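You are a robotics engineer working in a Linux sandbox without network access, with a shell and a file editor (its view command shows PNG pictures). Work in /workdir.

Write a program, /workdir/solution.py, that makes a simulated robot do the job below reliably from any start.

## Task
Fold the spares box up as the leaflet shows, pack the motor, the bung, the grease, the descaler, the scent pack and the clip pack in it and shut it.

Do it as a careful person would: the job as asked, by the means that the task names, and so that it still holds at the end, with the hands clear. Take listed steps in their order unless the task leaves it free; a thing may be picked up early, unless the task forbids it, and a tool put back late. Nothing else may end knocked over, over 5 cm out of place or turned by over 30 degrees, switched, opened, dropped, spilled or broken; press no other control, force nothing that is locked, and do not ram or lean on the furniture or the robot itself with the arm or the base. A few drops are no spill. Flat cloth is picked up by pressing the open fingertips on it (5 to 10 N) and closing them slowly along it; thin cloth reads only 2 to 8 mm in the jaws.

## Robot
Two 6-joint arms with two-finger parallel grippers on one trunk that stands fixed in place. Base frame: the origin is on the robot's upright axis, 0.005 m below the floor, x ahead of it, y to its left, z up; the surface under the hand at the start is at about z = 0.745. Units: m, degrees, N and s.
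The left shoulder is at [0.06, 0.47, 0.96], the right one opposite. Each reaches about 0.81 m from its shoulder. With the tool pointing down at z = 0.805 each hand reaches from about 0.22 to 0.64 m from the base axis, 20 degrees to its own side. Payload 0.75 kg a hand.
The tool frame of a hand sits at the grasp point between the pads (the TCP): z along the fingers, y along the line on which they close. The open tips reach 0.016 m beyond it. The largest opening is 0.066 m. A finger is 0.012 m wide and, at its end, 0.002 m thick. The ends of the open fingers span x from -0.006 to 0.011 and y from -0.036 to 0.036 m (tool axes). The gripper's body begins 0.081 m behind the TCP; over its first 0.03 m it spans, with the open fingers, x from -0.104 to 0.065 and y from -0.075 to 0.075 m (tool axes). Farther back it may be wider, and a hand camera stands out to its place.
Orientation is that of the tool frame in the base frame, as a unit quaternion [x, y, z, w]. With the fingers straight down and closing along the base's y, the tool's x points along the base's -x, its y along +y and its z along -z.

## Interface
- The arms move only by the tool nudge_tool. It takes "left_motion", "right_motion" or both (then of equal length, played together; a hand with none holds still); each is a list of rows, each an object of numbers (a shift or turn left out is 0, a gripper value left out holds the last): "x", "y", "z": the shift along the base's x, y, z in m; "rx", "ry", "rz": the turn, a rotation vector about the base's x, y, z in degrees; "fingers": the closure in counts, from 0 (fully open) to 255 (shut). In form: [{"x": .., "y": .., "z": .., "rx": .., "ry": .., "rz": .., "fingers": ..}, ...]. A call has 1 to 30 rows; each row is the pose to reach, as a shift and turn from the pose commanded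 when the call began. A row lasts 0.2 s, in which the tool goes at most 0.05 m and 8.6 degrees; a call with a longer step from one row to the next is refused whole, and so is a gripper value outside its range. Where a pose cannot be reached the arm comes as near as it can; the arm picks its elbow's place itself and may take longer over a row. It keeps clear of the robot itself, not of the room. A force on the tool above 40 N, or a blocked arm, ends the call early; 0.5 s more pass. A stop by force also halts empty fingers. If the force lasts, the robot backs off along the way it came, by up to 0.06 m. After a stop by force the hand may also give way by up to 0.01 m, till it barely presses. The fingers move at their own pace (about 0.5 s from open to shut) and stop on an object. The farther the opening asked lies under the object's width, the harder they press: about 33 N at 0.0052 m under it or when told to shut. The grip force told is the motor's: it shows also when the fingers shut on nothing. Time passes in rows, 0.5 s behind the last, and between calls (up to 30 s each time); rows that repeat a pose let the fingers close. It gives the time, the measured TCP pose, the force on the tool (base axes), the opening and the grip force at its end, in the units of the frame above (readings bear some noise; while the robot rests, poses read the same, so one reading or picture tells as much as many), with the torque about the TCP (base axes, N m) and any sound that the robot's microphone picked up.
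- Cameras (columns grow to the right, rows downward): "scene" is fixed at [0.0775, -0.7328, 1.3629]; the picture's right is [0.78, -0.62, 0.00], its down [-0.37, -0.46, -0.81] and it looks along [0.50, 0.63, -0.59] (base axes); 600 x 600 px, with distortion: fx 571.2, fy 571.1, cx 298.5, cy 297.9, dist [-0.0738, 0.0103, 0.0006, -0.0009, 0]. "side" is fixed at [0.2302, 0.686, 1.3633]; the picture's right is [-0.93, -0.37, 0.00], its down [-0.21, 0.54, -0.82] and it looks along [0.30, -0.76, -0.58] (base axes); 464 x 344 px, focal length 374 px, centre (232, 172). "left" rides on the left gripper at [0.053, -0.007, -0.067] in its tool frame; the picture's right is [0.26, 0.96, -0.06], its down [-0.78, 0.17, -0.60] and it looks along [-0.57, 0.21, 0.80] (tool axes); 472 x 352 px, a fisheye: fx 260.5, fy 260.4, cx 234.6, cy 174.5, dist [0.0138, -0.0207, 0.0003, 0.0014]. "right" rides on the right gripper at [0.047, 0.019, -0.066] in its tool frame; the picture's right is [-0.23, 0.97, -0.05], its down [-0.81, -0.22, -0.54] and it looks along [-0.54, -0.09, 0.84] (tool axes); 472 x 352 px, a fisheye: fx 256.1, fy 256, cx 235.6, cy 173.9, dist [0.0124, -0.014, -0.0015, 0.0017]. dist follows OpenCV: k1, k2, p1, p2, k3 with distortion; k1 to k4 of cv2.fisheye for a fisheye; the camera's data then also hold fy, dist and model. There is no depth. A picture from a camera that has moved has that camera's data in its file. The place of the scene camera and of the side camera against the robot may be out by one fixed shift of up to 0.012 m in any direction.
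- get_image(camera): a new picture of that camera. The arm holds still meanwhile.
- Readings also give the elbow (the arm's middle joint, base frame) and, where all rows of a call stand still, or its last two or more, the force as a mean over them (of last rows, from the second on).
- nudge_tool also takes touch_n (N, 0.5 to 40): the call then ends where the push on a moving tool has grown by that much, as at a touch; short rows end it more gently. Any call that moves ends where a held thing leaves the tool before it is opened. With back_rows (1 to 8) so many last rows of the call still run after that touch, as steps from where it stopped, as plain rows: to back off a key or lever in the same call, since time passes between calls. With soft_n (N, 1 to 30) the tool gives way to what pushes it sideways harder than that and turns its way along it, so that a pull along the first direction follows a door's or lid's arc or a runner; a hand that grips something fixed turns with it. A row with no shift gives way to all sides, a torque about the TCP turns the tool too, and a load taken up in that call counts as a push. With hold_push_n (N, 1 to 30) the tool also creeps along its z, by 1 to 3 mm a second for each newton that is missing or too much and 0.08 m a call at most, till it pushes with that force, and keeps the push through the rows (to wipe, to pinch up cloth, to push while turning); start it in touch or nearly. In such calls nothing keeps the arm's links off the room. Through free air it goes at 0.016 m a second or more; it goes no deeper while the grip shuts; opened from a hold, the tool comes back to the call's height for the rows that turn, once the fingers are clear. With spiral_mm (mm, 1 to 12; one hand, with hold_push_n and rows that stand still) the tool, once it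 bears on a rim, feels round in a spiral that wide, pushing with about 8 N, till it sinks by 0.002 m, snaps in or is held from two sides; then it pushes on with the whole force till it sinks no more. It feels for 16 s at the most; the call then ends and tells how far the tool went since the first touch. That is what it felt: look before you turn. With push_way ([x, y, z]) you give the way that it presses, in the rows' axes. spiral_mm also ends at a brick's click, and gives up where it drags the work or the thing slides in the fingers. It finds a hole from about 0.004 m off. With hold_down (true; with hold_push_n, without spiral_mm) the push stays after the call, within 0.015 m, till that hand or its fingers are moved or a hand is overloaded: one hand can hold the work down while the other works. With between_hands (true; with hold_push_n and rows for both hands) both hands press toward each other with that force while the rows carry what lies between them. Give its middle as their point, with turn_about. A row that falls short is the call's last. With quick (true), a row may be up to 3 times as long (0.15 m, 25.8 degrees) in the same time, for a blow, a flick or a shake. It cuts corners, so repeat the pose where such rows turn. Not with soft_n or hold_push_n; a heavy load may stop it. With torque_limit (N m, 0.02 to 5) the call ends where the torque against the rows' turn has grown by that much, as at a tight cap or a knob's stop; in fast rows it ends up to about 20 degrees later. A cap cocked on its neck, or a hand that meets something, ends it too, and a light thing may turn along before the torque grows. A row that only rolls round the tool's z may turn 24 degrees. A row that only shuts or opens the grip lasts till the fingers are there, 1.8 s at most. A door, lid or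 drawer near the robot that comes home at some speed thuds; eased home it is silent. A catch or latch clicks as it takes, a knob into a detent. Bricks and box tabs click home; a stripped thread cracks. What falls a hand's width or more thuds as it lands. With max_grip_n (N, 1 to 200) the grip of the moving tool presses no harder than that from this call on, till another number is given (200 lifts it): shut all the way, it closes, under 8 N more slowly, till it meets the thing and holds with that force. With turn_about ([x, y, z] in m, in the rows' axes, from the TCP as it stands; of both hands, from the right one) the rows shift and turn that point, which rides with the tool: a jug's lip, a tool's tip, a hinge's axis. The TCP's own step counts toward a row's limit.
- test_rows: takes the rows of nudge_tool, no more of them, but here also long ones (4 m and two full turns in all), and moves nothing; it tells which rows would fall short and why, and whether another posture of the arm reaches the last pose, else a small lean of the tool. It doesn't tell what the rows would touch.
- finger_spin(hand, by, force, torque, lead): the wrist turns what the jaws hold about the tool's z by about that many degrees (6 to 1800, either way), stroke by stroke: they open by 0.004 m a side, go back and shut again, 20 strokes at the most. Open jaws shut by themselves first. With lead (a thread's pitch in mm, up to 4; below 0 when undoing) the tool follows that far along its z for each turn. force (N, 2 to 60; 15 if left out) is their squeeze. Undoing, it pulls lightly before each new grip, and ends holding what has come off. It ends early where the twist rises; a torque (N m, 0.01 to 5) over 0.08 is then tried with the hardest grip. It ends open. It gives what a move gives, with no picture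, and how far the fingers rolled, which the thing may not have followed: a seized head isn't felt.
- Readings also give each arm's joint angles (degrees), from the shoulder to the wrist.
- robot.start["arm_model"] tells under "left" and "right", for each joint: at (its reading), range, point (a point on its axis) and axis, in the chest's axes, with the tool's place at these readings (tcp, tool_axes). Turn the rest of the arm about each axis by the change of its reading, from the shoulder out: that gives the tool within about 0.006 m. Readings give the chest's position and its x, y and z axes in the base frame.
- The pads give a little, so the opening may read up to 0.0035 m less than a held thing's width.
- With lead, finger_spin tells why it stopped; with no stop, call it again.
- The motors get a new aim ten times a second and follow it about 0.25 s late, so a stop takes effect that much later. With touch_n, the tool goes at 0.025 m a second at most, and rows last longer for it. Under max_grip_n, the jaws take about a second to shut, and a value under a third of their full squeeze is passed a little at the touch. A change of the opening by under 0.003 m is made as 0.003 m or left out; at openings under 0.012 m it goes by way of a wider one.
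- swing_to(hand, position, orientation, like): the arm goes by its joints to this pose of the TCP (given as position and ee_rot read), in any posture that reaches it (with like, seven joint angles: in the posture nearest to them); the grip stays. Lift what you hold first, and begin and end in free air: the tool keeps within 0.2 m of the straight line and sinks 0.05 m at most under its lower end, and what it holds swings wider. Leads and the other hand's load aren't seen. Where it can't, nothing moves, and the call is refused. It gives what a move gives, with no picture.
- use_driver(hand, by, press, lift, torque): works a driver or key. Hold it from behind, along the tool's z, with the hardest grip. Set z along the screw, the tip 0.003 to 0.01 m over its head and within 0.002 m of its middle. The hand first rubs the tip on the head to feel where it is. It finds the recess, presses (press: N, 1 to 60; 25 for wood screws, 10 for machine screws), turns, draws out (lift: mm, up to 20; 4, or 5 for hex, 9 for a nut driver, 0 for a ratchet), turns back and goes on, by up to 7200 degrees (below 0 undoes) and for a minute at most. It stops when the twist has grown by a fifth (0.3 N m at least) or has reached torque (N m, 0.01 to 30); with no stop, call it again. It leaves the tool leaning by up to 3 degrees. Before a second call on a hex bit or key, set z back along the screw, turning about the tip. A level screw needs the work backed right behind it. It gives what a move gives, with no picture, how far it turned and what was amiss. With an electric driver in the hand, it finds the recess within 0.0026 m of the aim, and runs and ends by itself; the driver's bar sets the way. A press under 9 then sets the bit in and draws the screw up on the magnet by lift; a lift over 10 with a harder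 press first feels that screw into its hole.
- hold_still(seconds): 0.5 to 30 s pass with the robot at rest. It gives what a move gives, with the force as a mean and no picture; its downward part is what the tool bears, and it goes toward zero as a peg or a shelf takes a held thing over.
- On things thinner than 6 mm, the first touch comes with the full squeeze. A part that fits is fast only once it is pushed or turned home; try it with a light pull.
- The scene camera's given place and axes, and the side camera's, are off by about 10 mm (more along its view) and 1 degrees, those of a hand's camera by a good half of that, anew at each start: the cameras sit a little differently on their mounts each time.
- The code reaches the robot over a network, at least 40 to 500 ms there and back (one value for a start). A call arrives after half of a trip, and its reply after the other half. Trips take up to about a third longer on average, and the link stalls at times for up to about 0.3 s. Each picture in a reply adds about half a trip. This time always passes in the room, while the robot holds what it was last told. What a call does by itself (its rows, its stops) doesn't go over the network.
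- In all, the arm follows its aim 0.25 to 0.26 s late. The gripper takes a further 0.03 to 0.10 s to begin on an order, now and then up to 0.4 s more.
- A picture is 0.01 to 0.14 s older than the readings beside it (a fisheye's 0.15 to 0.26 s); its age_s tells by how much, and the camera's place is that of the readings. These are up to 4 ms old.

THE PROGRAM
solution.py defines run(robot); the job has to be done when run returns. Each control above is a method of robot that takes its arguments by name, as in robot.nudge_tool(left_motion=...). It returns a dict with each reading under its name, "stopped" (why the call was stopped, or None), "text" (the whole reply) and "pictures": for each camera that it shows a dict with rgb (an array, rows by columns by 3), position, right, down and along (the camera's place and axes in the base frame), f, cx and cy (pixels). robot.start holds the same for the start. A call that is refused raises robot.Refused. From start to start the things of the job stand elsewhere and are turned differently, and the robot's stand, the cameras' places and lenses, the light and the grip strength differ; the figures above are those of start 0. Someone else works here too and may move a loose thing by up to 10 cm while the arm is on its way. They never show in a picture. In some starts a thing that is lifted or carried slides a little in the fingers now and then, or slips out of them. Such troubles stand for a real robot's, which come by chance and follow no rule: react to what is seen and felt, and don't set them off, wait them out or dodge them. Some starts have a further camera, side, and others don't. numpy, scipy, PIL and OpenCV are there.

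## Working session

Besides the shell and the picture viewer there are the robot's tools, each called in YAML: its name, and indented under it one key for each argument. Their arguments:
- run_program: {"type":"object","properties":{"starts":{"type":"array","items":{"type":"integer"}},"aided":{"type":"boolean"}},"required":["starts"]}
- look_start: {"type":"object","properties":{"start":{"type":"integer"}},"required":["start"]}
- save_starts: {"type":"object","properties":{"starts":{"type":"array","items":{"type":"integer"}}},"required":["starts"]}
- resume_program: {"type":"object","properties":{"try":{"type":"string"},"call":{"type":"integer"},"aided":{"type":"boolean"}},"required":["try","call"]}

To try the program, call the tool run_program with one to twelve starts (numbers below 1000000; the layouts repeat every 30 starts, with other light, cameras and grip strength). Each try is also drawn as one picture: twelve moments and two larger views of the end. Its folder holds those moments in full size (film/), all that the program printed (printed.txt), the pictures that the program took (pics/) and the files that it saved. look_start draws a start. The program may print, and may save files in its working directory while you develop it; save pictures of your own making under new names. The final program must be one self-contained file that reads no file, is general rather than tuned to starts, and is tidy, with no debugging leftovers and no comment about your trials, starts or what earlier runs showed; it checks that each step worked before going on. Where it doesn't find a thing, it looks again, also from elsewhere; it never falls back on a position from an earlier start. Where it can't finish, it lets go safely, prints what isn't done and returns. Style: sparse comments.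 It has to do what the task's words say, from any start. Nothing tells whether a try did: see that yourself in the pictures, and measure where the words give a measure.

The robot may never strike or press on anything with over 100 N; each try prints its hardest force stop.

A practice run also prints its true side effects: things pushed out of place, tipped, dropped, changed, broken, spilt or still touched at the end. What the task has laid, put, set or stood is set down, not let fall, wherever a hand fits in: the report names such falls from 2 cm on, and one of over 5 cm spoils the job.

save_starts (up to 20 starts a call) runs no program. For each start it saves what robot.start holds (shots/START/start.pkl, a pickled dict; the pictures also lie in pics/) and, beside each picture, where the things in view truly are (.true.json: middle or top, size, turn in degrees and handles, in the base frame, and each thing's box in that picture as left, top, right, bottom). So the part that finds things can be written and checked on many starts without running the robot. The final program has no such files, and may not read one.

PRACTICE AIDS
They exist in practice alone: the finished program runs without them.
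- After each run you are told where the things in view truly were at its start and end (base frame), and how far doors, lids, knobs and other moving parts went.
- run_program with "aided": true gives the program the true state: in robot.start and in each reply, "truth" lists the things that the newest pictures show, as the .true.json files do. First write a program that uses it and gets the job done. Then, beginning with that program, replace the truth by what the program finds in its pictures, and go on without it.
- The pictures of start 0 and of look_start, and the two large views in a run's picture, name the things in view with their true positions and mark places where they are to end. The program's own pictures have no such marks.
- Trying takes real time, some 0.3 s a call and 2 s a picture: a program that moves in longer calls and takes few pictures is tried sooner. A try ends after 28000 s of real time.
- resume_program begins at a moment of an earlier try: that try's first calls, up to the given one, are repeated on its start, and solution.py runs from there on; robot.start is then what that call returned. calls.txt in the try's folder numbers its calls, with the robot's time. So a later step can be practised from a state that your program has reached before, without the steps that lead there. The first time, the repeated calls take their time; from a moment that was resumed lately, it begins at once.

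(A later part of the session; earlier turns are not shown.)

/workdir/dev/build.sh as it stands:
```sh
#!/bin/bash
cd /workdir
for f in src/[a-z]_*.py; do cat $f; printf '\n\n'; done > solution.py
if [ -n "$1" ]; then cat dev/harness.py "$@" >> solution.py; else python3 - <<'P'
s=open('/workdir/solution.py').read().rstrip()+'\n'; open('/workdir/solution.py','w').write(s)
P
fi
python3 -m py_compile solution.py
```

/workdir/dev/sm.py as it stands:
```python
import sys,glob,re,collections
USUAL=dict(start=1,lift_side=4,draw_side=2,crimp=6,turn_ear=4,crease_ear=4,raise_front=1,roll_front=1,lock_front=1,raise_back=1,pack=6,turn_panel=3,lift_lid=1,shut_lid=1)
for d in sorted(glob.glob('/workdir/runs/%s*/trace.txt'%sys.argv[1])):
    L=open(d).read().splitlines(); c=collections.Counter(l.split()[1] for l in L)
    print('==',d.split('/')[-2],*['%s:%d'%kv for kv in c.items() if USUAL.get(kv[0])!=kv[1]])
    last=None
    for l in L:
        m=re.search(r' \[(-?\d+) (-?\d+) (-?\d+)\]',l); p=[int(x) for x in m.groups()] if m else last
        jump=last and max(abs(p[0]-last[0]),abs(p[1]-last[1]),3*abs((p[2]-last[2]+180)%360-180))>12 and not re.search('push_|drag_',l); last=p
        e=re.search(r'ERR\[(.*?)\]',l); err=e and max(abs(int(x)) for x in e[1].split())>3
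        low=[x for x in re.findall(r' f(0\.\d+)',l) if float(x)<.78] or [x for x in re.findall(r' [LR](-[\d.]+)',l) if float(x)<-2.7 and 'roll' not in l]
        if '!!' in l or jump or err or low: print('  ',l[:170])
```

```bash
cd /workdir && python3 dev/sm.py 093 2>&1 | head -120; cat dev/fin.py
```

```text
== 093_start125 set_aside:1 push_blank:3
   #359 roll_front  L-1.0 R-0.1 [397 16 3] front=88 rim=80 inner=107 FE-=89 S+=89 FE+=89
   #503 pack scent pack L-3.1 (57 -30)-1+1 lee5 [399 13 2]
== 093_start126 set_aside:3 push_blank:3 crimp:7 recover:1 drag_box:1 pack:7
   #297 crimp S+ 156 R-0.9 !! stopped in row 4 (right hand): the force on the tool passed its limit at 40 !! [396 2 -4]
   #304 recover  [383 4 -6]
   #638 turn_panel W+ 125 L-1.0 f0.75 [396 19 1] BE-=94 W+=57
   #652 turn_panel W- 125 L-1.9 f0.73 [398 20 1] W-=53
   #662 turn_panel flap 135 L-0.2 f0.74 [398 20 1] back=18 flap=69
== 093_start128 set_aside:2 push_blank:2
   #367 roll_front  L-1.2 R-0.1 [400 15 2] front=91 rim=80 inner=104 S+=89
== 093_start129 set_aside:3 recover:1 push_blank:5 roll_front:2 lock_front:2 pack:7
   #67 set_aside grease L-0.0 !! the grease is not where it was !! [419 32 30]
   #660 pack clip pack R-8.0 (1 -23)-1-4 lee11 [406 10 1]
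== 093_start130 set_aside:1 push_blank:2 pack:7
   #560 turn_panel W+ 125 L-0.9 f0.75 [395 10 2] lid=-4 W+=55
   #574 turn_panel W- 125 L-2.5 f0.74 [396 12 2] lid=-1 W-=56
   #584 turn_panel flap 135 L-0.2 f0.74 [398 11 2] back=16 flap=68
== 093_start131 set_aside:3 push_blank:4 crimp:7 pack:7 lift_lid:2
   #401 roll_front  L-1.3 R-0.2 [400 17 3] front=88 rim=80 inner=101 FE-=89 S+=88 FE+=89
   #584 pack clip pack L-1.3 (-48 -30) !! unseen !! lee10 [403 11 3]
== 093_start132 set_aside:3 push_blank:4
== 093_start134 set_aside:1 push_blank:1 crimp:5 roll_front:2
   #334 roll_front  L-1.9 R-0.1 [402 8 3] front=56 rim=24 inner=90 S+=89
import sys,glob,re,cv2,json,numpy as np
rows=[]
def score(p):
    im=cv2.blur(cv2.imread(p),(3,3)).astype(float)+8; b,g,r=im.transpose(2,0,1)
    red=(r>2.1*g)&(r>90)&(b>0.75*g); teal=(b>1.5*r)&(g>1.5*r)&(g>70)
    near=cv2.dilate(teal.astype(np.uint8),np.ones((121,121),np.uint8))>0
    return min((red&near).sum(),1500)+0.3*min(red.sum(),1500)
for d in sorted(glob.glob('/workdir/runs/%s_*'%sys.argv[1])):
    pics=sorted(glob.glob(d+'/pics/*.png'),key=lambda p:int(p.split('/')[-1].split('_')[0]))[-45:]
    s=np.array([score(p) for p in pics]); p=pics[np.nonzero(s>0.6*s.max())[0][-1]]
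    a=cv2.resize(cv2.imread(p),(400,300),interpolation=cv2.INTER_AREA)
    e=cv2.imread(sorted(glob.glob(d+'/film/*.png'))[-1]); e=cv2.resize(e,(300*e.shape[1]//e.shape[0],300),interpolation=cv2.INTER_AREA)
    o=max(0,(e.shape[1]-300)//2); e=e[:,o:o+300]
    cv2.putText(a,d.split('start')[-1],(4,16),0,.6,(0,255,255),2); rows.append(np.hstack([a,e]))
rows+=[rows[0]*0]*(len(rows)%2)
cv2.imwrite('/workdir/tmp/fin_%s.png'%sys.argv[1],np.vstack([np.hstack(rows[i:i+2]) for i in range(0,len(rows),2)]))
```

```bash
cd /workdir && cp -r src src_old10 && dev/build.sh && wc -l solution.py && python3 dev/fin.py 093 && python3 dev/fin.py 087 && grep -n "open(\|import \|print(" solution.py | head -40; grep -n "#" solution.py | head -80
```

```text
2823 solution.py
261:# Box frame: origin in the middle of the bottom panel, y toward the lid, z up; lengths in mm.
868:        # The wrist goes through its straight posture with the other joints at rest.
1222:# name: (usual size of the part to grip, round or not, tint against the card's, spread of that tint)
1863:        # The ear is pressed flat again, or it would dig in once the side wall is past upright.
2102:# x, y (mm) and the direction into the card (degrees) of places on the blank's edge that a fingertip can push
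2233:# front wall, rim, inner wall (degrees), tilt of the hand, opening (mm)
2236:# rim, inner wall (degrees), lean of the hand, squeeze (mm)
2528:LID_PRESS = 3  # N; the thin fingertips must not dig into the card
2529:# back wall, lid (degrees), the finger's place along the lid (mm), the hand's elevation, which finger it isTraceback (most recent call last):
  File "/workdir/dev/fin.py", line 10, in <module>
    s=np.array([score(p) for p in pics]); p=pics[np.nonzero(s>0.6*s.max())[0][-1]]
                                                 ~~~~~~~~~~~~~~~~~~~~~~~~~~~~^^^^
IndexError: index -1 is out of bounds for axis 0 with size 0
```

View /workdir/tmp/fin_093.png

```text
The path /workdir/tmp/fin_093.png does not exist. Please provide a valid path.
```

View /workdir/tmp/fin_087.png

```text
The path /workdir/tmp/fin_087.png does not exist. Please provide a valid path.
```

```bash
cd /workdir && sed -i 's/np.nonzero(s>0.6\*s.max())/np.nonzero(s>=0.6*s.max())/' dev/fin.py && python3 dev/fin.py 093 && python3 dev/fin.py 087; grep -n "open(\|import \|print(" solution.py | head -40
```

```text
1:import copy
2:import re
3:from collections import Counter
5:import cv2
6:import numpy as np
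7:from scipy import ndimage
8:from scipy.optimize import least_squares, linear_sum_assignment
9:from scipy.spatial.transform import Rotation
1244:def footprint(size, rounded):
1250:    corners = [np.insert(footprint(thing.size, thing.rounded), 2, z, 1) for z in (0.3 * thing.size[2], thing.size[2])]
1272:        rim = footprint(size * scale, rounded) @ rot(EZ, -yaw)[:2, :2] + np.multiply.outer(levels, lean)[:, None]
1947:    rim = footprint(thing.size, thing.rounded)
2796:            print("While %s: %s" % (self.doing, trouble))
2821:        print("The box is folded, packed and shut." if job.work() else "Not done: %s, and what comes after it." % job.doing)
```

View /workdir/tmp/fin_093.png

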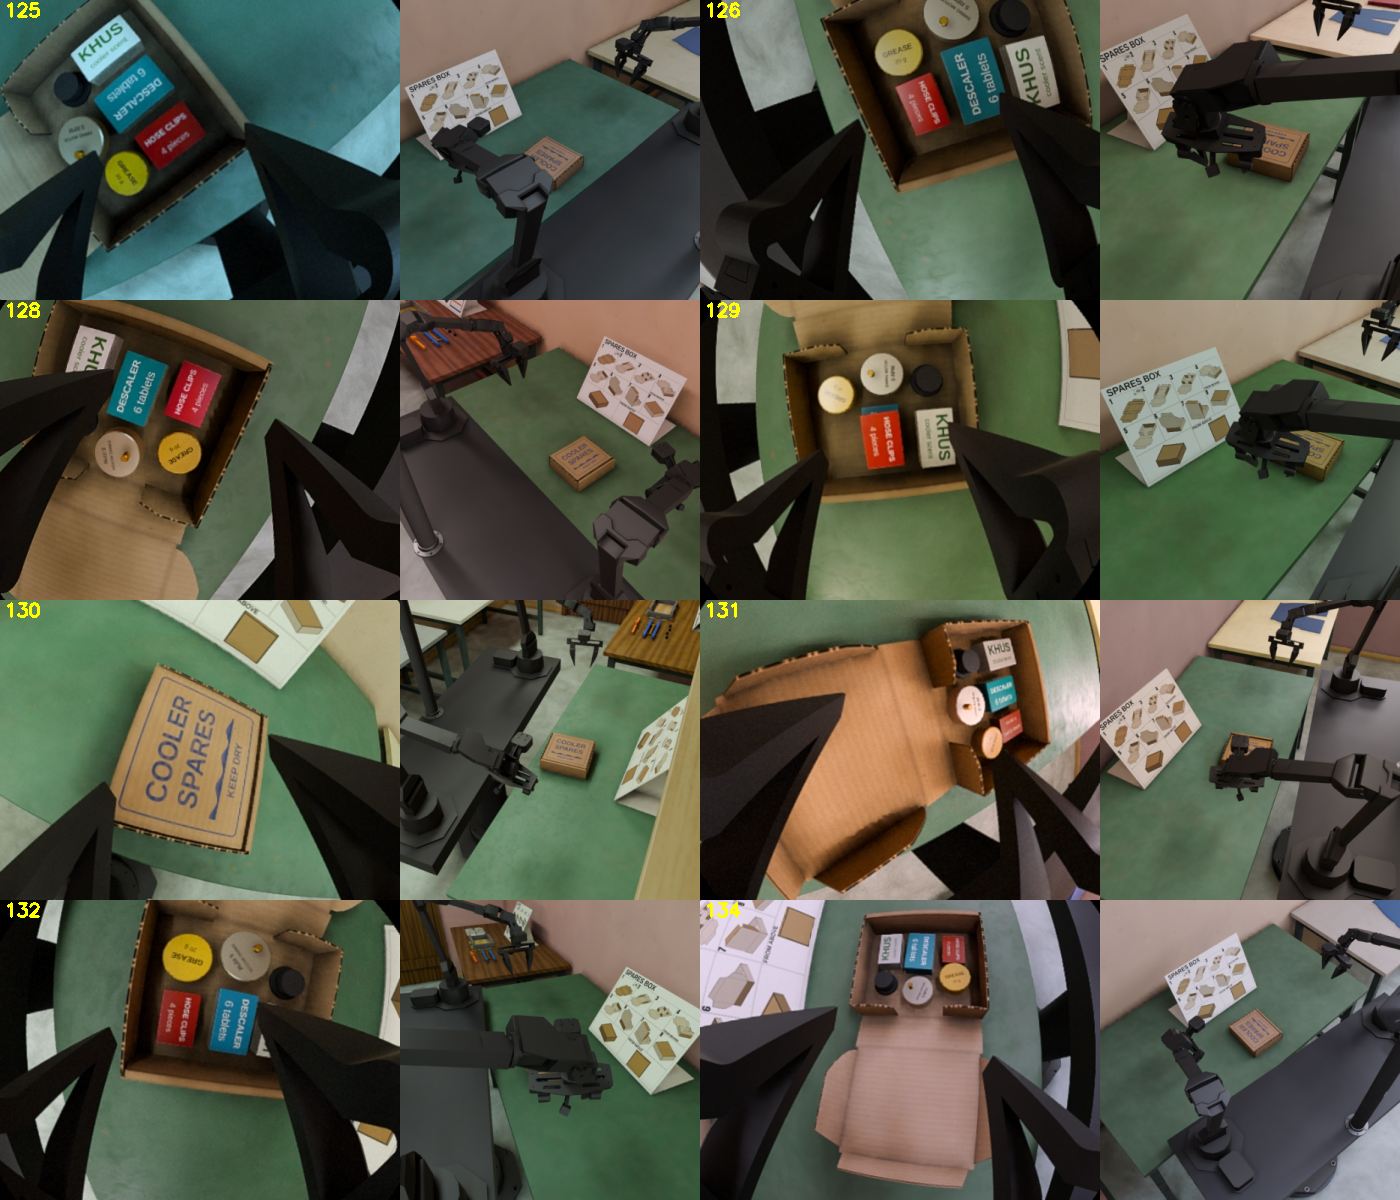

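View /workdir/tmp/fin_087.png

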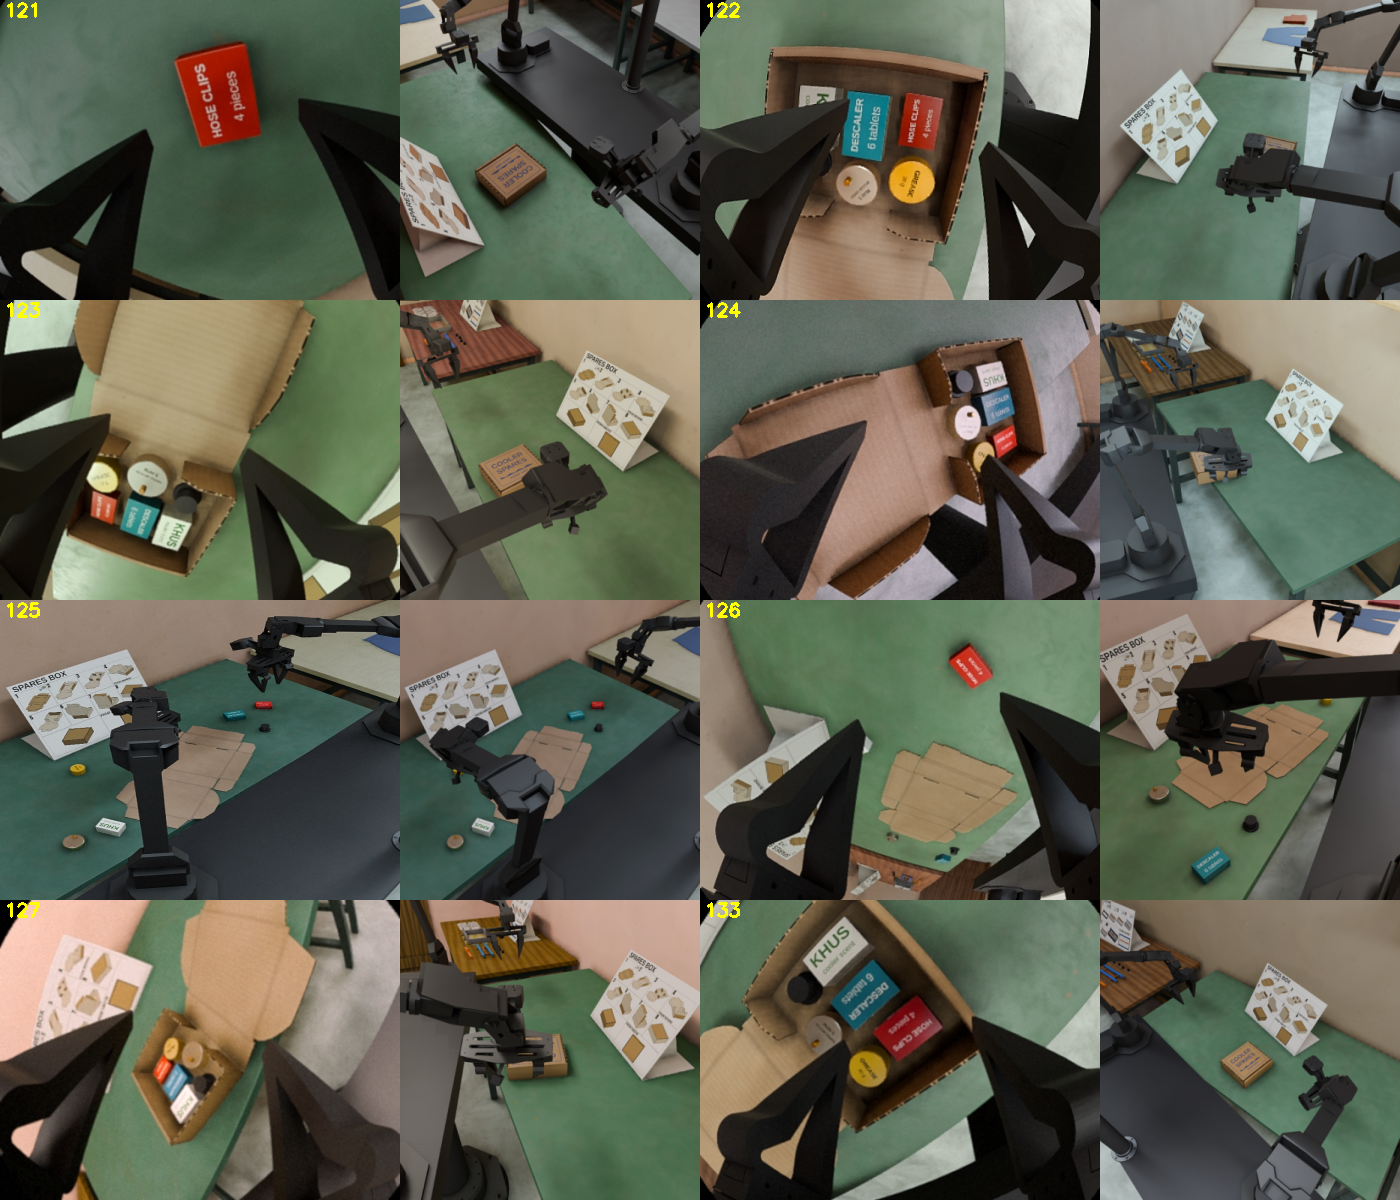

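```bash
cd /workdir && cat src/z_job.py; cat runs/093_start130/printed.txt | tail -30; grep -n "pack" runs/093_start130/trace.txt | head -30
```

```text
MOST_TRIES = 18


class Job(Closer):
    """Takes, again and again, the first step that the cameras show to be undone."""

    def __init__(self, robot):
        super().__init__(robot)
        self.place = self.carried = None
        self.bends, self.tries = {}, Counter()

    def short(self, name, wanted):
        """Whether a fold stays under the wanted angle; one that has often been worked on is let off a little."""
        worked = self.tries["crimp", name] + self.tries["crease_ear", name]
        return self.scene.angles[name] < wanted - 2 * np.clip(worked - 1, 0, 4)

    def overbend(self, name, first, wanted):
        """How far to bend a crease: further each time that it has sprung back short of the wanted angle."""
        more = np.clip((wanted - self.scene.angles[name]) / 0.55, 3, 10)
        return np.clip(self.bends.get(name, 0) + more, first, 172)

    def wall_steps(self):
        angles, sides = self.scene.angles, (-self.near, self.near)
        if max(angles["side", s] for s in sides) < 12:
            for thing in self.scene.things:
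                if self.off_work(thing.pose[:3, 3]) < WORK_ROOM:
                    yield "making room", self.set_aside, thing
            if misplacement(self.scene.box, self.first_place) > (2 if self.aft.holds else 1):
                yield "placing the blank", self.push_blank
        for s in sides:
            if angles["side", s] < 14 or angles["side", s] < 42 and angles["front ear", s] > 30:
                yield "lifting the sides", self.lift_side, s
        for s in sides[::-1]:
            if angles["side", s] < 42:
                yield "drawing the sides up", self.draw_side, ("side", s)
            if self.short(("side", s), 82 if s == self.near else 79) and ("front ear", s) not in self.bends:
                yield "creasing the sides", self.crimp, ("side", s), 156
        for ear in FRONT_EARS[::-self.near] + BACK_EARS[::-self.near]:
            if angles[ear] < 42:
                yield "turning the ears in", self.turn_ear, ear
            if self.short(ear, 75):
                yield "creasing the ears", self.crease_ear, ear, self.overbend(ear, 154 if ear in FRONT_EARS else 164, 88)
        if angles["front"] < 30:
            yield "raising the front wall", self.raise_front
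        elif angles["front"] < 80 or angles["rim"] + angles["inner"] < 165:
            yield "rolling the front wall over", self.roll_front
        yield "locking the front wall", self.lock_front, 26

    def steps(self):
        scene, angles = self.scene, self.scene.angles
        if self.place is None:
            yield "finding the box", self.start
        if angles["back"] + angles["lid"] > 168:
            if angles["back"] + angles["lid"] < max(172, 178 - 2 * self.tries["press_lid",]):
                yield "pressing the lid home", self.press_lid
            return
        astray = misplacement(scene.box, self.place) > (2.5 if self.aft.holds else 1.6)
        if astray and angles["side", self.near] > 70 and angles["back"] + angles["lid"] < 110:
            yield "drawing the box into place", self.drag_box
        if self.clicks < 2:
            yield from self.wall_steps()
        if angles["lid"] < 20:
            for ear in BACK_EARS[::-self.near]:
                if self.short(ear, 83) and self.bends.get(ear, 0) < 172:
                    yield "creasing the ears", self.crease_ear, ear, self.overbend(ear, 164, 88)
        if angles["back"] < 20 and min(angles[wing] for wing in WINGS) < 42:
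            yield "raising the back wall", self.raise_back
        found = {thing.name: thing for thing in scene.things}
        for name in KINDS:
            if name not in found:
                yield "finding the " + name, self.search
            elif not found[name].packed:
                yield "packing the " + name, self.pack, found[name]
        for wing in WINGS[::-self.near]:
            if angles[wing] < 42:
                yield "turning the wings up", self.turn_panel, wing, 125
        if angles["flap"] < 55:
            yield "turning the flap up", self.turn_panel, "flap", 135
        for wing in WINGS[::-self.near]:
            if self.short(wing, 88) and angles["lid"] < 20:
                yield "creasing the wings", self.crimp, wing, self.overbend(wing, 165, 93)
        if angles["back"] + 0.75 * angles["lid"] < 4:
            yield "lifting the lid", self.lift_lid
        yield "shutting the lid", self.shut_lid

    def start(self):
        for arm in self.arms.values():
            arm.errors = np.zeros_like(arm.errors)
        self.survey([Picture(self.robot.get_image(camera=name)["pictures"][name]) for name in self.robot.start["pictures"]])
        self.choose_place()

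    def free_hands(self):
        if self.carried:
            self.end_carry()
        for arm in sorted(self.arms.values(), key=lambda arm: bool(arm.holds)):
            self.back_off(arm)

    def recover(self):
        """Take the hands off the work and see how the box is now."""
        self.free_hands()
        if self.clicks >= 2:
            self.watch_lid()
            self.inspect(self.fore, *LID, *BACK_EARS, doubtful=True)
        elif self.place is not None:
            begun = min(self.scene.angles[ear] for ear in FRONT_EARS + BACK_EARS) > 60
            self.park(self.aft)
            self.inspect(self.fore, *SIDES, *BACK_EARS, *(FRONT if begun else FRONT_EARS), doubtful=True)

    def attempt(self, action, *arguments):
        try:
            action(*arguments)
        except Exception as trouble:
            print("While %s: %s" % (self.doing, trouble))
            return False
        return True

    def work(self):
        while step := next(self.steps(), None):
            self.doing, action, *arguments = step
            task = action.__name__, *arguments[:1]
            self.tries[task] += 1
            if self.tries[task] > MOST_TRIES:
                return False
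            if not self.attempt(action, *arguments) and not any(self.attempt(self.recover) for _ in range(3)):
                return False
        self.doing = "tucking the wings and the flap in"
        return min(self.scene.angles[name] for name in LID) > 30

    def stand_back(self):
        self.attempt(self.free_hands)
        for arm in self.arms.values():
            self.attempt(self.park, arm)


def run(robot):
    job = Job(robot)
    try:
        print("The box is folded, packed and shut." if job.work() else "Not done: %s, and what comes after it." % job.doing)
    finally:
        job.stand_back()
DONE
end call 661 sim 1925.4
real time 2275
27:#413 pack motor L-0.1 (3 45)-1+2 lee6 [395 12 3]
28:#437 pack bung L-0.2 (54 30)-3-2 lee13 [395 12 3]
29:#456 pack grease R-1.3 [395 12 3]
30:#477 pack grease R-0.8 (-51 24)-3-1 lee5 [395 12 3]
31:#498 pack descaler R-0.2 (3 -21)-1-1 lee13 [395 12 3]
32:#517 pack scent pack L-1.5 (51 -27)-1+2 lee13 [395 12 3]
33:#541 pack clip pack R-1.7 (-48 -33)+0-1 lee4 [395 12 3]
```

```bash
cd /workdir && cat src/k_pack.py
```

```text
CELLS = {"motor": (3, 45), "bung": (57, 30), "grease": (-51, 30),
         "descaler": (3, -18), "scent pack": (51, -24), "clip pack": (-48, -27)}
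PACKING_FLOOR = Grid((-0.081, -0.066), (0.082, 0.079), 3 * MM)
PAD = np.array([3, 0, 9]) * MM
GENTLE_GRIP = 10
WORK_ROOM = 0.075


def off_blank(box, points):
    """How far points lie from the flat blank, seen from above."""
    points = apply(inv(box), points) * [1, 1, 0]
    return np.min([block_distance(points, *slab) for slab in SLABS.values()], 0)


def rim_points(thing, places):
    """A thing's outline and middle at each of the places."""
    rim = footprint(thing.size, thing.rounded)
    rim = np.vstack([*np.linspace(rim, np.roll(rim, 1, 0), 1 if thing.rounded else 5), (0, 0)])
    return apply(places, np.insert(rim, 2, 5 * MM, 1))


def leeway(thing, places):
    """How far a thing at these places in the box stays within the floor that the lid's wings and flap leave free."""
    rim = rim_points(thing, places)[..., :2]
    return np.minimum(rim - PACKING_FLOOR.xy[0, 0], PACKING_FLOOR.xy[-1, -1] - rim).min(-2).min(-1)


class Packer(Folder):
    """Picks the loose things up and sets them down."""

    def off_work(self, points):
        """How far points lie from the blank's working places and from the hand's way in under the front ears."""
        ways = apply(self.first_place, [(-0.115, -0.225, 0), (0.115, -0.225, 0)])
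        return np.min([off_blank(self.place, points), off_blank(self.first_place, points),
                       *(np.linalg.norm(points - way, axis=-1) for way in ways)], 0)

    def grips(self, arm, thing, rough):
        """Tool poses in the thing's frame with which the arm can take it, and their merits."""
        yaws = np.arange(0, 360, 15)
        if not thing.rounded:
            yaws = np.add.outer([0, 180], [0, -12, 12, -24, 24] if rough else [0]).ravel()
            yaws = np.r_[yaws, [90, 270] * bool(thing.size[0] < (0.057 if rough else 0.05))]
        R = pointing(*np.transpose([(yaw, tilt, roll) for yaw in yaws for tilt in range(0, 66, 8) for roll in (0, 180)]))
        R = np.concatenate([R @ turned(0, np.radians(lean)) for lean in [0, -8, 8] + [-16, 16, -24, 24] * rough])
        grips = placed(R, PAD, EZ * max(thing.size[2] - 9 * MM, (17 if thing.name == "bung" else 11) * MM))
        grips = grips[posture_margin(*arm.solve(thing.pose @ grips)) > 0]
        askew = 0 if thing.rounded else np.minimum(2, 3 * abs(grips[:, 0, 1]))
        return grips, -0.5 * (1 + grips[:, 2, 2]) - 4 * abs(grips[:, 2, 1]) - askew

    def plan_carry(self, arm, thing, places, merits, packs):
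        """A grip on the thing and the best of the places to set it down."""
        grips, quality = self.grips(arm, thing, rough=not packs)
        g, k = np.indices((len(grips), len(places))).reshape(2, -1)
        wide, ajar = MAX_OPENING, thing.size[1] + 3 * MM
        take, leave = thing.pose @ grips[g], np.array(places)[k] @ grips[g]
        paths = np.stack([take @ shift(-0.045 * EZ), take, leave, shift(0.06 * EZ) @ leave], 1)
        merit = np.array(merits)[k] + quality[g]
        self.scene.things.remove(thing)
        i, score = self.choose(arm, paths, merit, [wide, wide, ajar, ajar], None, ("table", "bottom"), 0, self.beside(arm))
        self.scene.things.append(thing)
        return i is not None and Stroke(arm, paths[i], wide, score, thing=thing, grip=grips[g[i]], packs=packs)

    def free_places(self, thing):
        """A few places in the box for a thing, near its own cell or else on a low pack, and their merits."""
        scene, floor = self.scene, PACKING_FLOOR.xy.reshape(-1, 2)
        places = flat(*np.tile(floor, (2, 1)).T, HALF_CARD * MM, np.repeat([90, 0], len(floor)))
        rim, inside = rim_points(thing, scene.box @ places), leeway(thing, places)
        room = scene.gaps(rim, np.zeros(1), only=[t for t in scene.things if t.packed]).min(1)
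        merits = (60 * np.minimum(room - 0.012, 0) + 80 * np.minimum(inside - 0.009, 0) - 100 * (np.minimum(room, inside) < 3.5 * MM)
                  - 50 * np.linalg.norm(places[:, :2, 3] - np.multiply(CELLS[thing.name], MM), axis=1) - places[:, 0, 0])
        options = [(t.pose @ shift(t.size[2] * EZ), -8) for t in scene.things
                   if t.packed and not t.rounded and t.pose[2, 3] + t.size[2] + thing.size[2] < scene.table + 0.048]
        while merits.max() > -50 and len(options) < 6:
            best = places[merits.argmax()]
            options.append((scene.box @ best, merits.max()))
            merits[apart(places, best)[0] < 0.002 + 0.003 * len(options)] = -100
        return options

    def plan_packing(self, arm, thing):
        options = [(place @ flat(0, 0, 0, yaw), merit) for place, merit in self.free_places(thing)
                   for yaw in range(0, 360, 15 if thing.rounded else 180)]
        return options and self.plan_carry(arm, thing, *zip(*options), packs=True)

    def plan_staging(self, arm, thing):
        """Bring a thing to a free place in easy reach."""
        spots = np.array([(x, SIDE[arm.hand] * y, self.scene.table) for x in np.arange(0.3, 0.62, 0.015)
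                          for y in np.arange(0.22, 0.62, 0.015)])
        room = np.min([self.scene.gaps(spots + EZ * 0.01, np.zeros(1), ignored=("table", thing)),
                       self.off_work(spots) - 0.02, TABLE_GRID.read(self.scene.inland, spots) + 0.02], 0)
        merits = 20 * np.minimum(room, 0.08) - 3 * abs(np.linalg.norm((spots - arm.shoulder)[:, :2], axis=1) - 0.43)
        spot = spots[np.argmax(merits - np.linalg.norm(spots - thing.pose[:3, 3], axis=1))]
        turns = np.arange(0, 360, 15)
        return self.plan_carry(arm, thing, flat(*spot, bearing(arm, spot) + turns), -abs(np.sin(np.radians(turns))), packs=False)

    def carry(self, stroke):
        arm, thing = stroke.arm, stroke.thing
        before, take, leave, above = stroke.poses
        self.begin(stroke, exact=True)
        thing.doubted = not (thing.doubted or self.inside(thing) or self.still_there(arm, thing))
        if thing.doubted:
            raise Trouble("the %s is not where it was" % thing.name)
        self.follow(arm, [take])
        self.fingers(arm, 0, max_grip_n=GENTLE_GRIP)
        if arm.opening < 0.014:
            self.follow(arm, [take, before], opening=MAX_OPENING)
            raise Trouble("the jaws missed the " + thing.name)
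        self.scene.things.remove(thing)
        arm.load = thing.balls()
        arm.load[:, :3] = apply(inv(stroke.grip), arm.load[:, :3])
        self.carried = stroke
        self.follow(arm, [shift(0.03 * EZ) @ take], step=0.015)
        self.travel(arm, above if stroke.packs else shift(0.03 * EZ) @ leave, exact=True, near=stroke.route[-1])
        self.set_down(leave)

    def set_down(self, pose):
        arm, thing = self.carried.arm, self.carried.thing
        self.follow(arm, [shift(0.01 * EZ) @ pose, shift(0.004 * EZ) @ pose, pose], step=0.014)
        if arm.opening < 0.012:
            raise Trouble("the %s has left the jaws" % thing.name)
        self.fingers(arm, min(MAX_OPENING, arm.opening + 7 * MM), max_grip_n=GENTLE_GRIP)
        arm.load, thing.pose, self.carried = NO_LOAD, pose @ inv(self.carried.grip), None
        self.scene.things.append(thing)
        self.follow(arm, [shift(0.06 * EZ) @ pose], step=0.015)
        self.fingers(arm, arm.asked, max_grip_n=200)

    def end_carry(self):
        """Put the carried thing back, or note where it left the jaws."""
        stroke, arm = self.carried, self.carried.arm
        self.wait(1)
        if arm.opening > 0.012:
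            self.travel(arm, shift(0.03 * EZ) @ stroke.poses[1], near=stroke.route[1])
            return self.set_down(stroke.poses[1])
        stroke.thing.pose = flat(*arm.tool()[:2, 3], self.scene.table, 0)
        self.scene.things.append(stroke.thing)
        arm.load, self.carried = NO_LOAD, None
        self.fingers(arm, 0.03, max_grip_n=200)

    def inside(self, thing):
        """Whether a thing lies between the box's locked walls."""
        return self.clicks >= 2 and (abs(apply(inv(self.scene.box), thing.pose[:3, 3])[:2]) < [0.08, 0.07]).all()

    def examine(self, thing):
        """The arm on the thing's side, after a close look at the thing."""
        arm = self.arms["left" if thing.pose[1, 3] > 0 else "right"]
        self.let_go(arm)
        self.withdraw(self.other(arm))
        if not (self.inside(thing) and self.check_packed(arm, thing) or self.check_thing(arm, thing)):
            self.scene.things.remove(thing)
            raise Trouble("the %s is not where it was" % thing.name)
        return arm

    def set_aside(self, thing):
        self.carry(needed(self.plan_staging(self.examine(thing), thing)))
        thing.staged = True

    def lies_well(self, thing):
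        return leeway(thing, inv(self.scene.box) @ thing.pose) > -2 * MM

    def pack(self, thing):
        arm = self.examine(thing)
        stroke, inside = self.plan_packing(arm, thing), self.inside(thing)
        if inside and (not stroke or self.tries["pack", thing] > 3):
            thing.packed = True
            return
        if not inside and (not stroke or stroke.score < (-1.5 if thing.rounded else -2.6) and not thing.staged):
            stroke, thing.staged = self.plan_staging(arm, thing) or stroke, True
        self.carry(needed(stroke))
        thing.packed = stroke.packs and self.check_packed(arm, thing) and self.lies_well(thing)
```

```bash
cd /workdir && ls runs/093_start130/pics/*.png | sort -t/ -k4 -n | tail -50 | tr '\n' ' '; python3 - <<'P'
import glob,cv2,numpy as np
pics=sorted(glob.glob('/workdir/runs/093_start130/pics/*.png'),key=lambda p:int(p.split('/')[-1].split('_')[0]))[-36:-12]
ims=[]
for p in pics:
    a=cv2.resize(cv2.imread(p),(300,225),interpolation=cv2.INTER_AREA); cv2.putText(a,p.split('/')[-1],(4,16),0,.5,(0,255,255),1); ims.append(a)
cv2.imwrite('/workdir/tmp/c130.png',np.vstack([np.hstack(ims[i:i+4]) for i in range(0,16,4)]))
P
```

```text
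runs/093_start130/pics/347_left.png runs/093_start130/pics/357_left.png runs/093_start130/pics/364_left.png runs/093_start130/pics/376_left.png runs/093_start130/pics/383_right.png runs/093_start130/pics/397_right.png runs/093_start130/pics/404_right.png runs/093_start130/pics/409_right.png runs/093_start130/pics/430_right.png runs/093_start130/pics/443_right.png runs/093_start130/pics/454_left.png runs/093_start130/pics/467_left.png runs/093_start130/pics/469_left.png runs/093_start130/pics/476_left.png runs/093_start130/pics/480_left.png runs/093_start130/pics/494_left.png runs/093_start130/pics/496_left.png runs/093_start130/pics/501_left.png runs/093_start130/pics/514_left.png runs/093_start130/pics/518_right.png runs/093_start130/pics/524_right.png runs/093_start130/pics/539_right.png runs/093_start130/pics/544_right.png runs/093_start130/pics/557_right.png runs/093_start130/pics/559_right.png runs/093_start130/pics/562_right.png runs/093_start130/pics/577_right.png runs/093_start130/pics/581_left.png runs/093_start130/pics/587_left.png runs/093_start130/pics/601_left.png runs/093_start130/pics/605_right.png runs/093_start130/pics/611_right.png runs/093_start130/pics/621_right.png runs/093_start130/pics/625_left.png runs/093_start130/pics/627_right.png runs/093_start130/pics/635_left.png runs/093_start130/pics/638_right.png runs/093_start130/pics/646_left.png runs/093_start130/pics/648_right.png runs/093_start130/pics/657_left.png runs/093_start130/pics/659_right.png runs/093_start130/pics/670_left.png runs/093_start130/pics/673_right.png runs/093_start130/pics/682_left.png runs/093_start130/pics/684_right.png runs/093_start130/pics/694_left.png runs/093_start130/pics/698_right.png runs/093_start130/pics/720_left.png runs/093_start130/pics/722_right.png runs/093_start130/pics/724_right.png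 
```

View /workdir/tmp/c130.png

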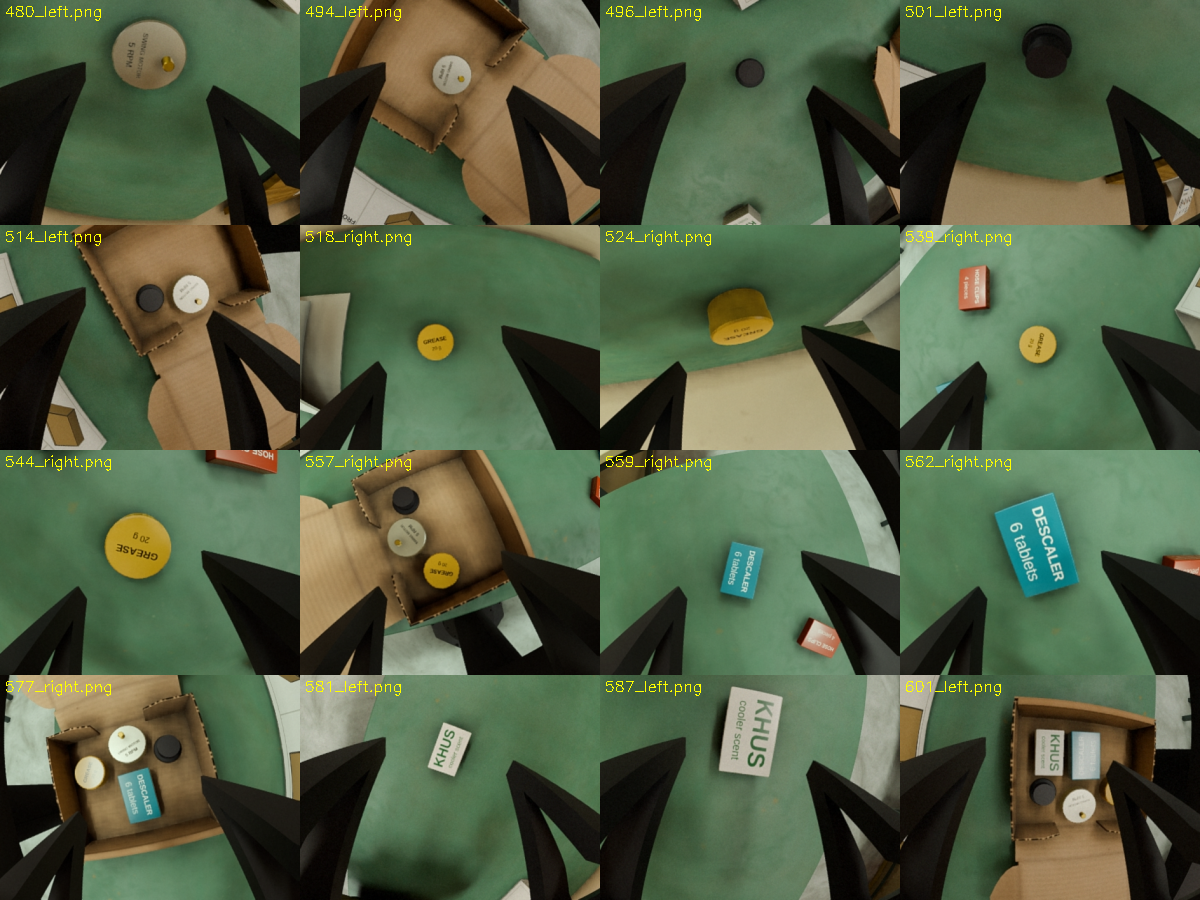

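```bash
cd /workdir && dev/build.sh && md5sum solution.py && tail -12 solution.py && python3 -m pyflakes solution.py 2>&1 | head; grep -n -i "trace\|debug\|pickle\|truth\|\.save\|imwrite" solution.py | head
```

```text
83d3081ef300808375853996b3783945  solution.py
    def stand_back(self):
        self.attempt(self.free_hands)
        for arm in self.arms.values():
            self.attempt(self.park, arm)


def run(robot):
    job = Job(robot)
    try:
        print("The box is folded, packed and shut." if job.work() else "Not done: %s, and what comes after it." % job.doing)
    finally:
        job.stand_back()
python3.13: No module named pyflakes
```

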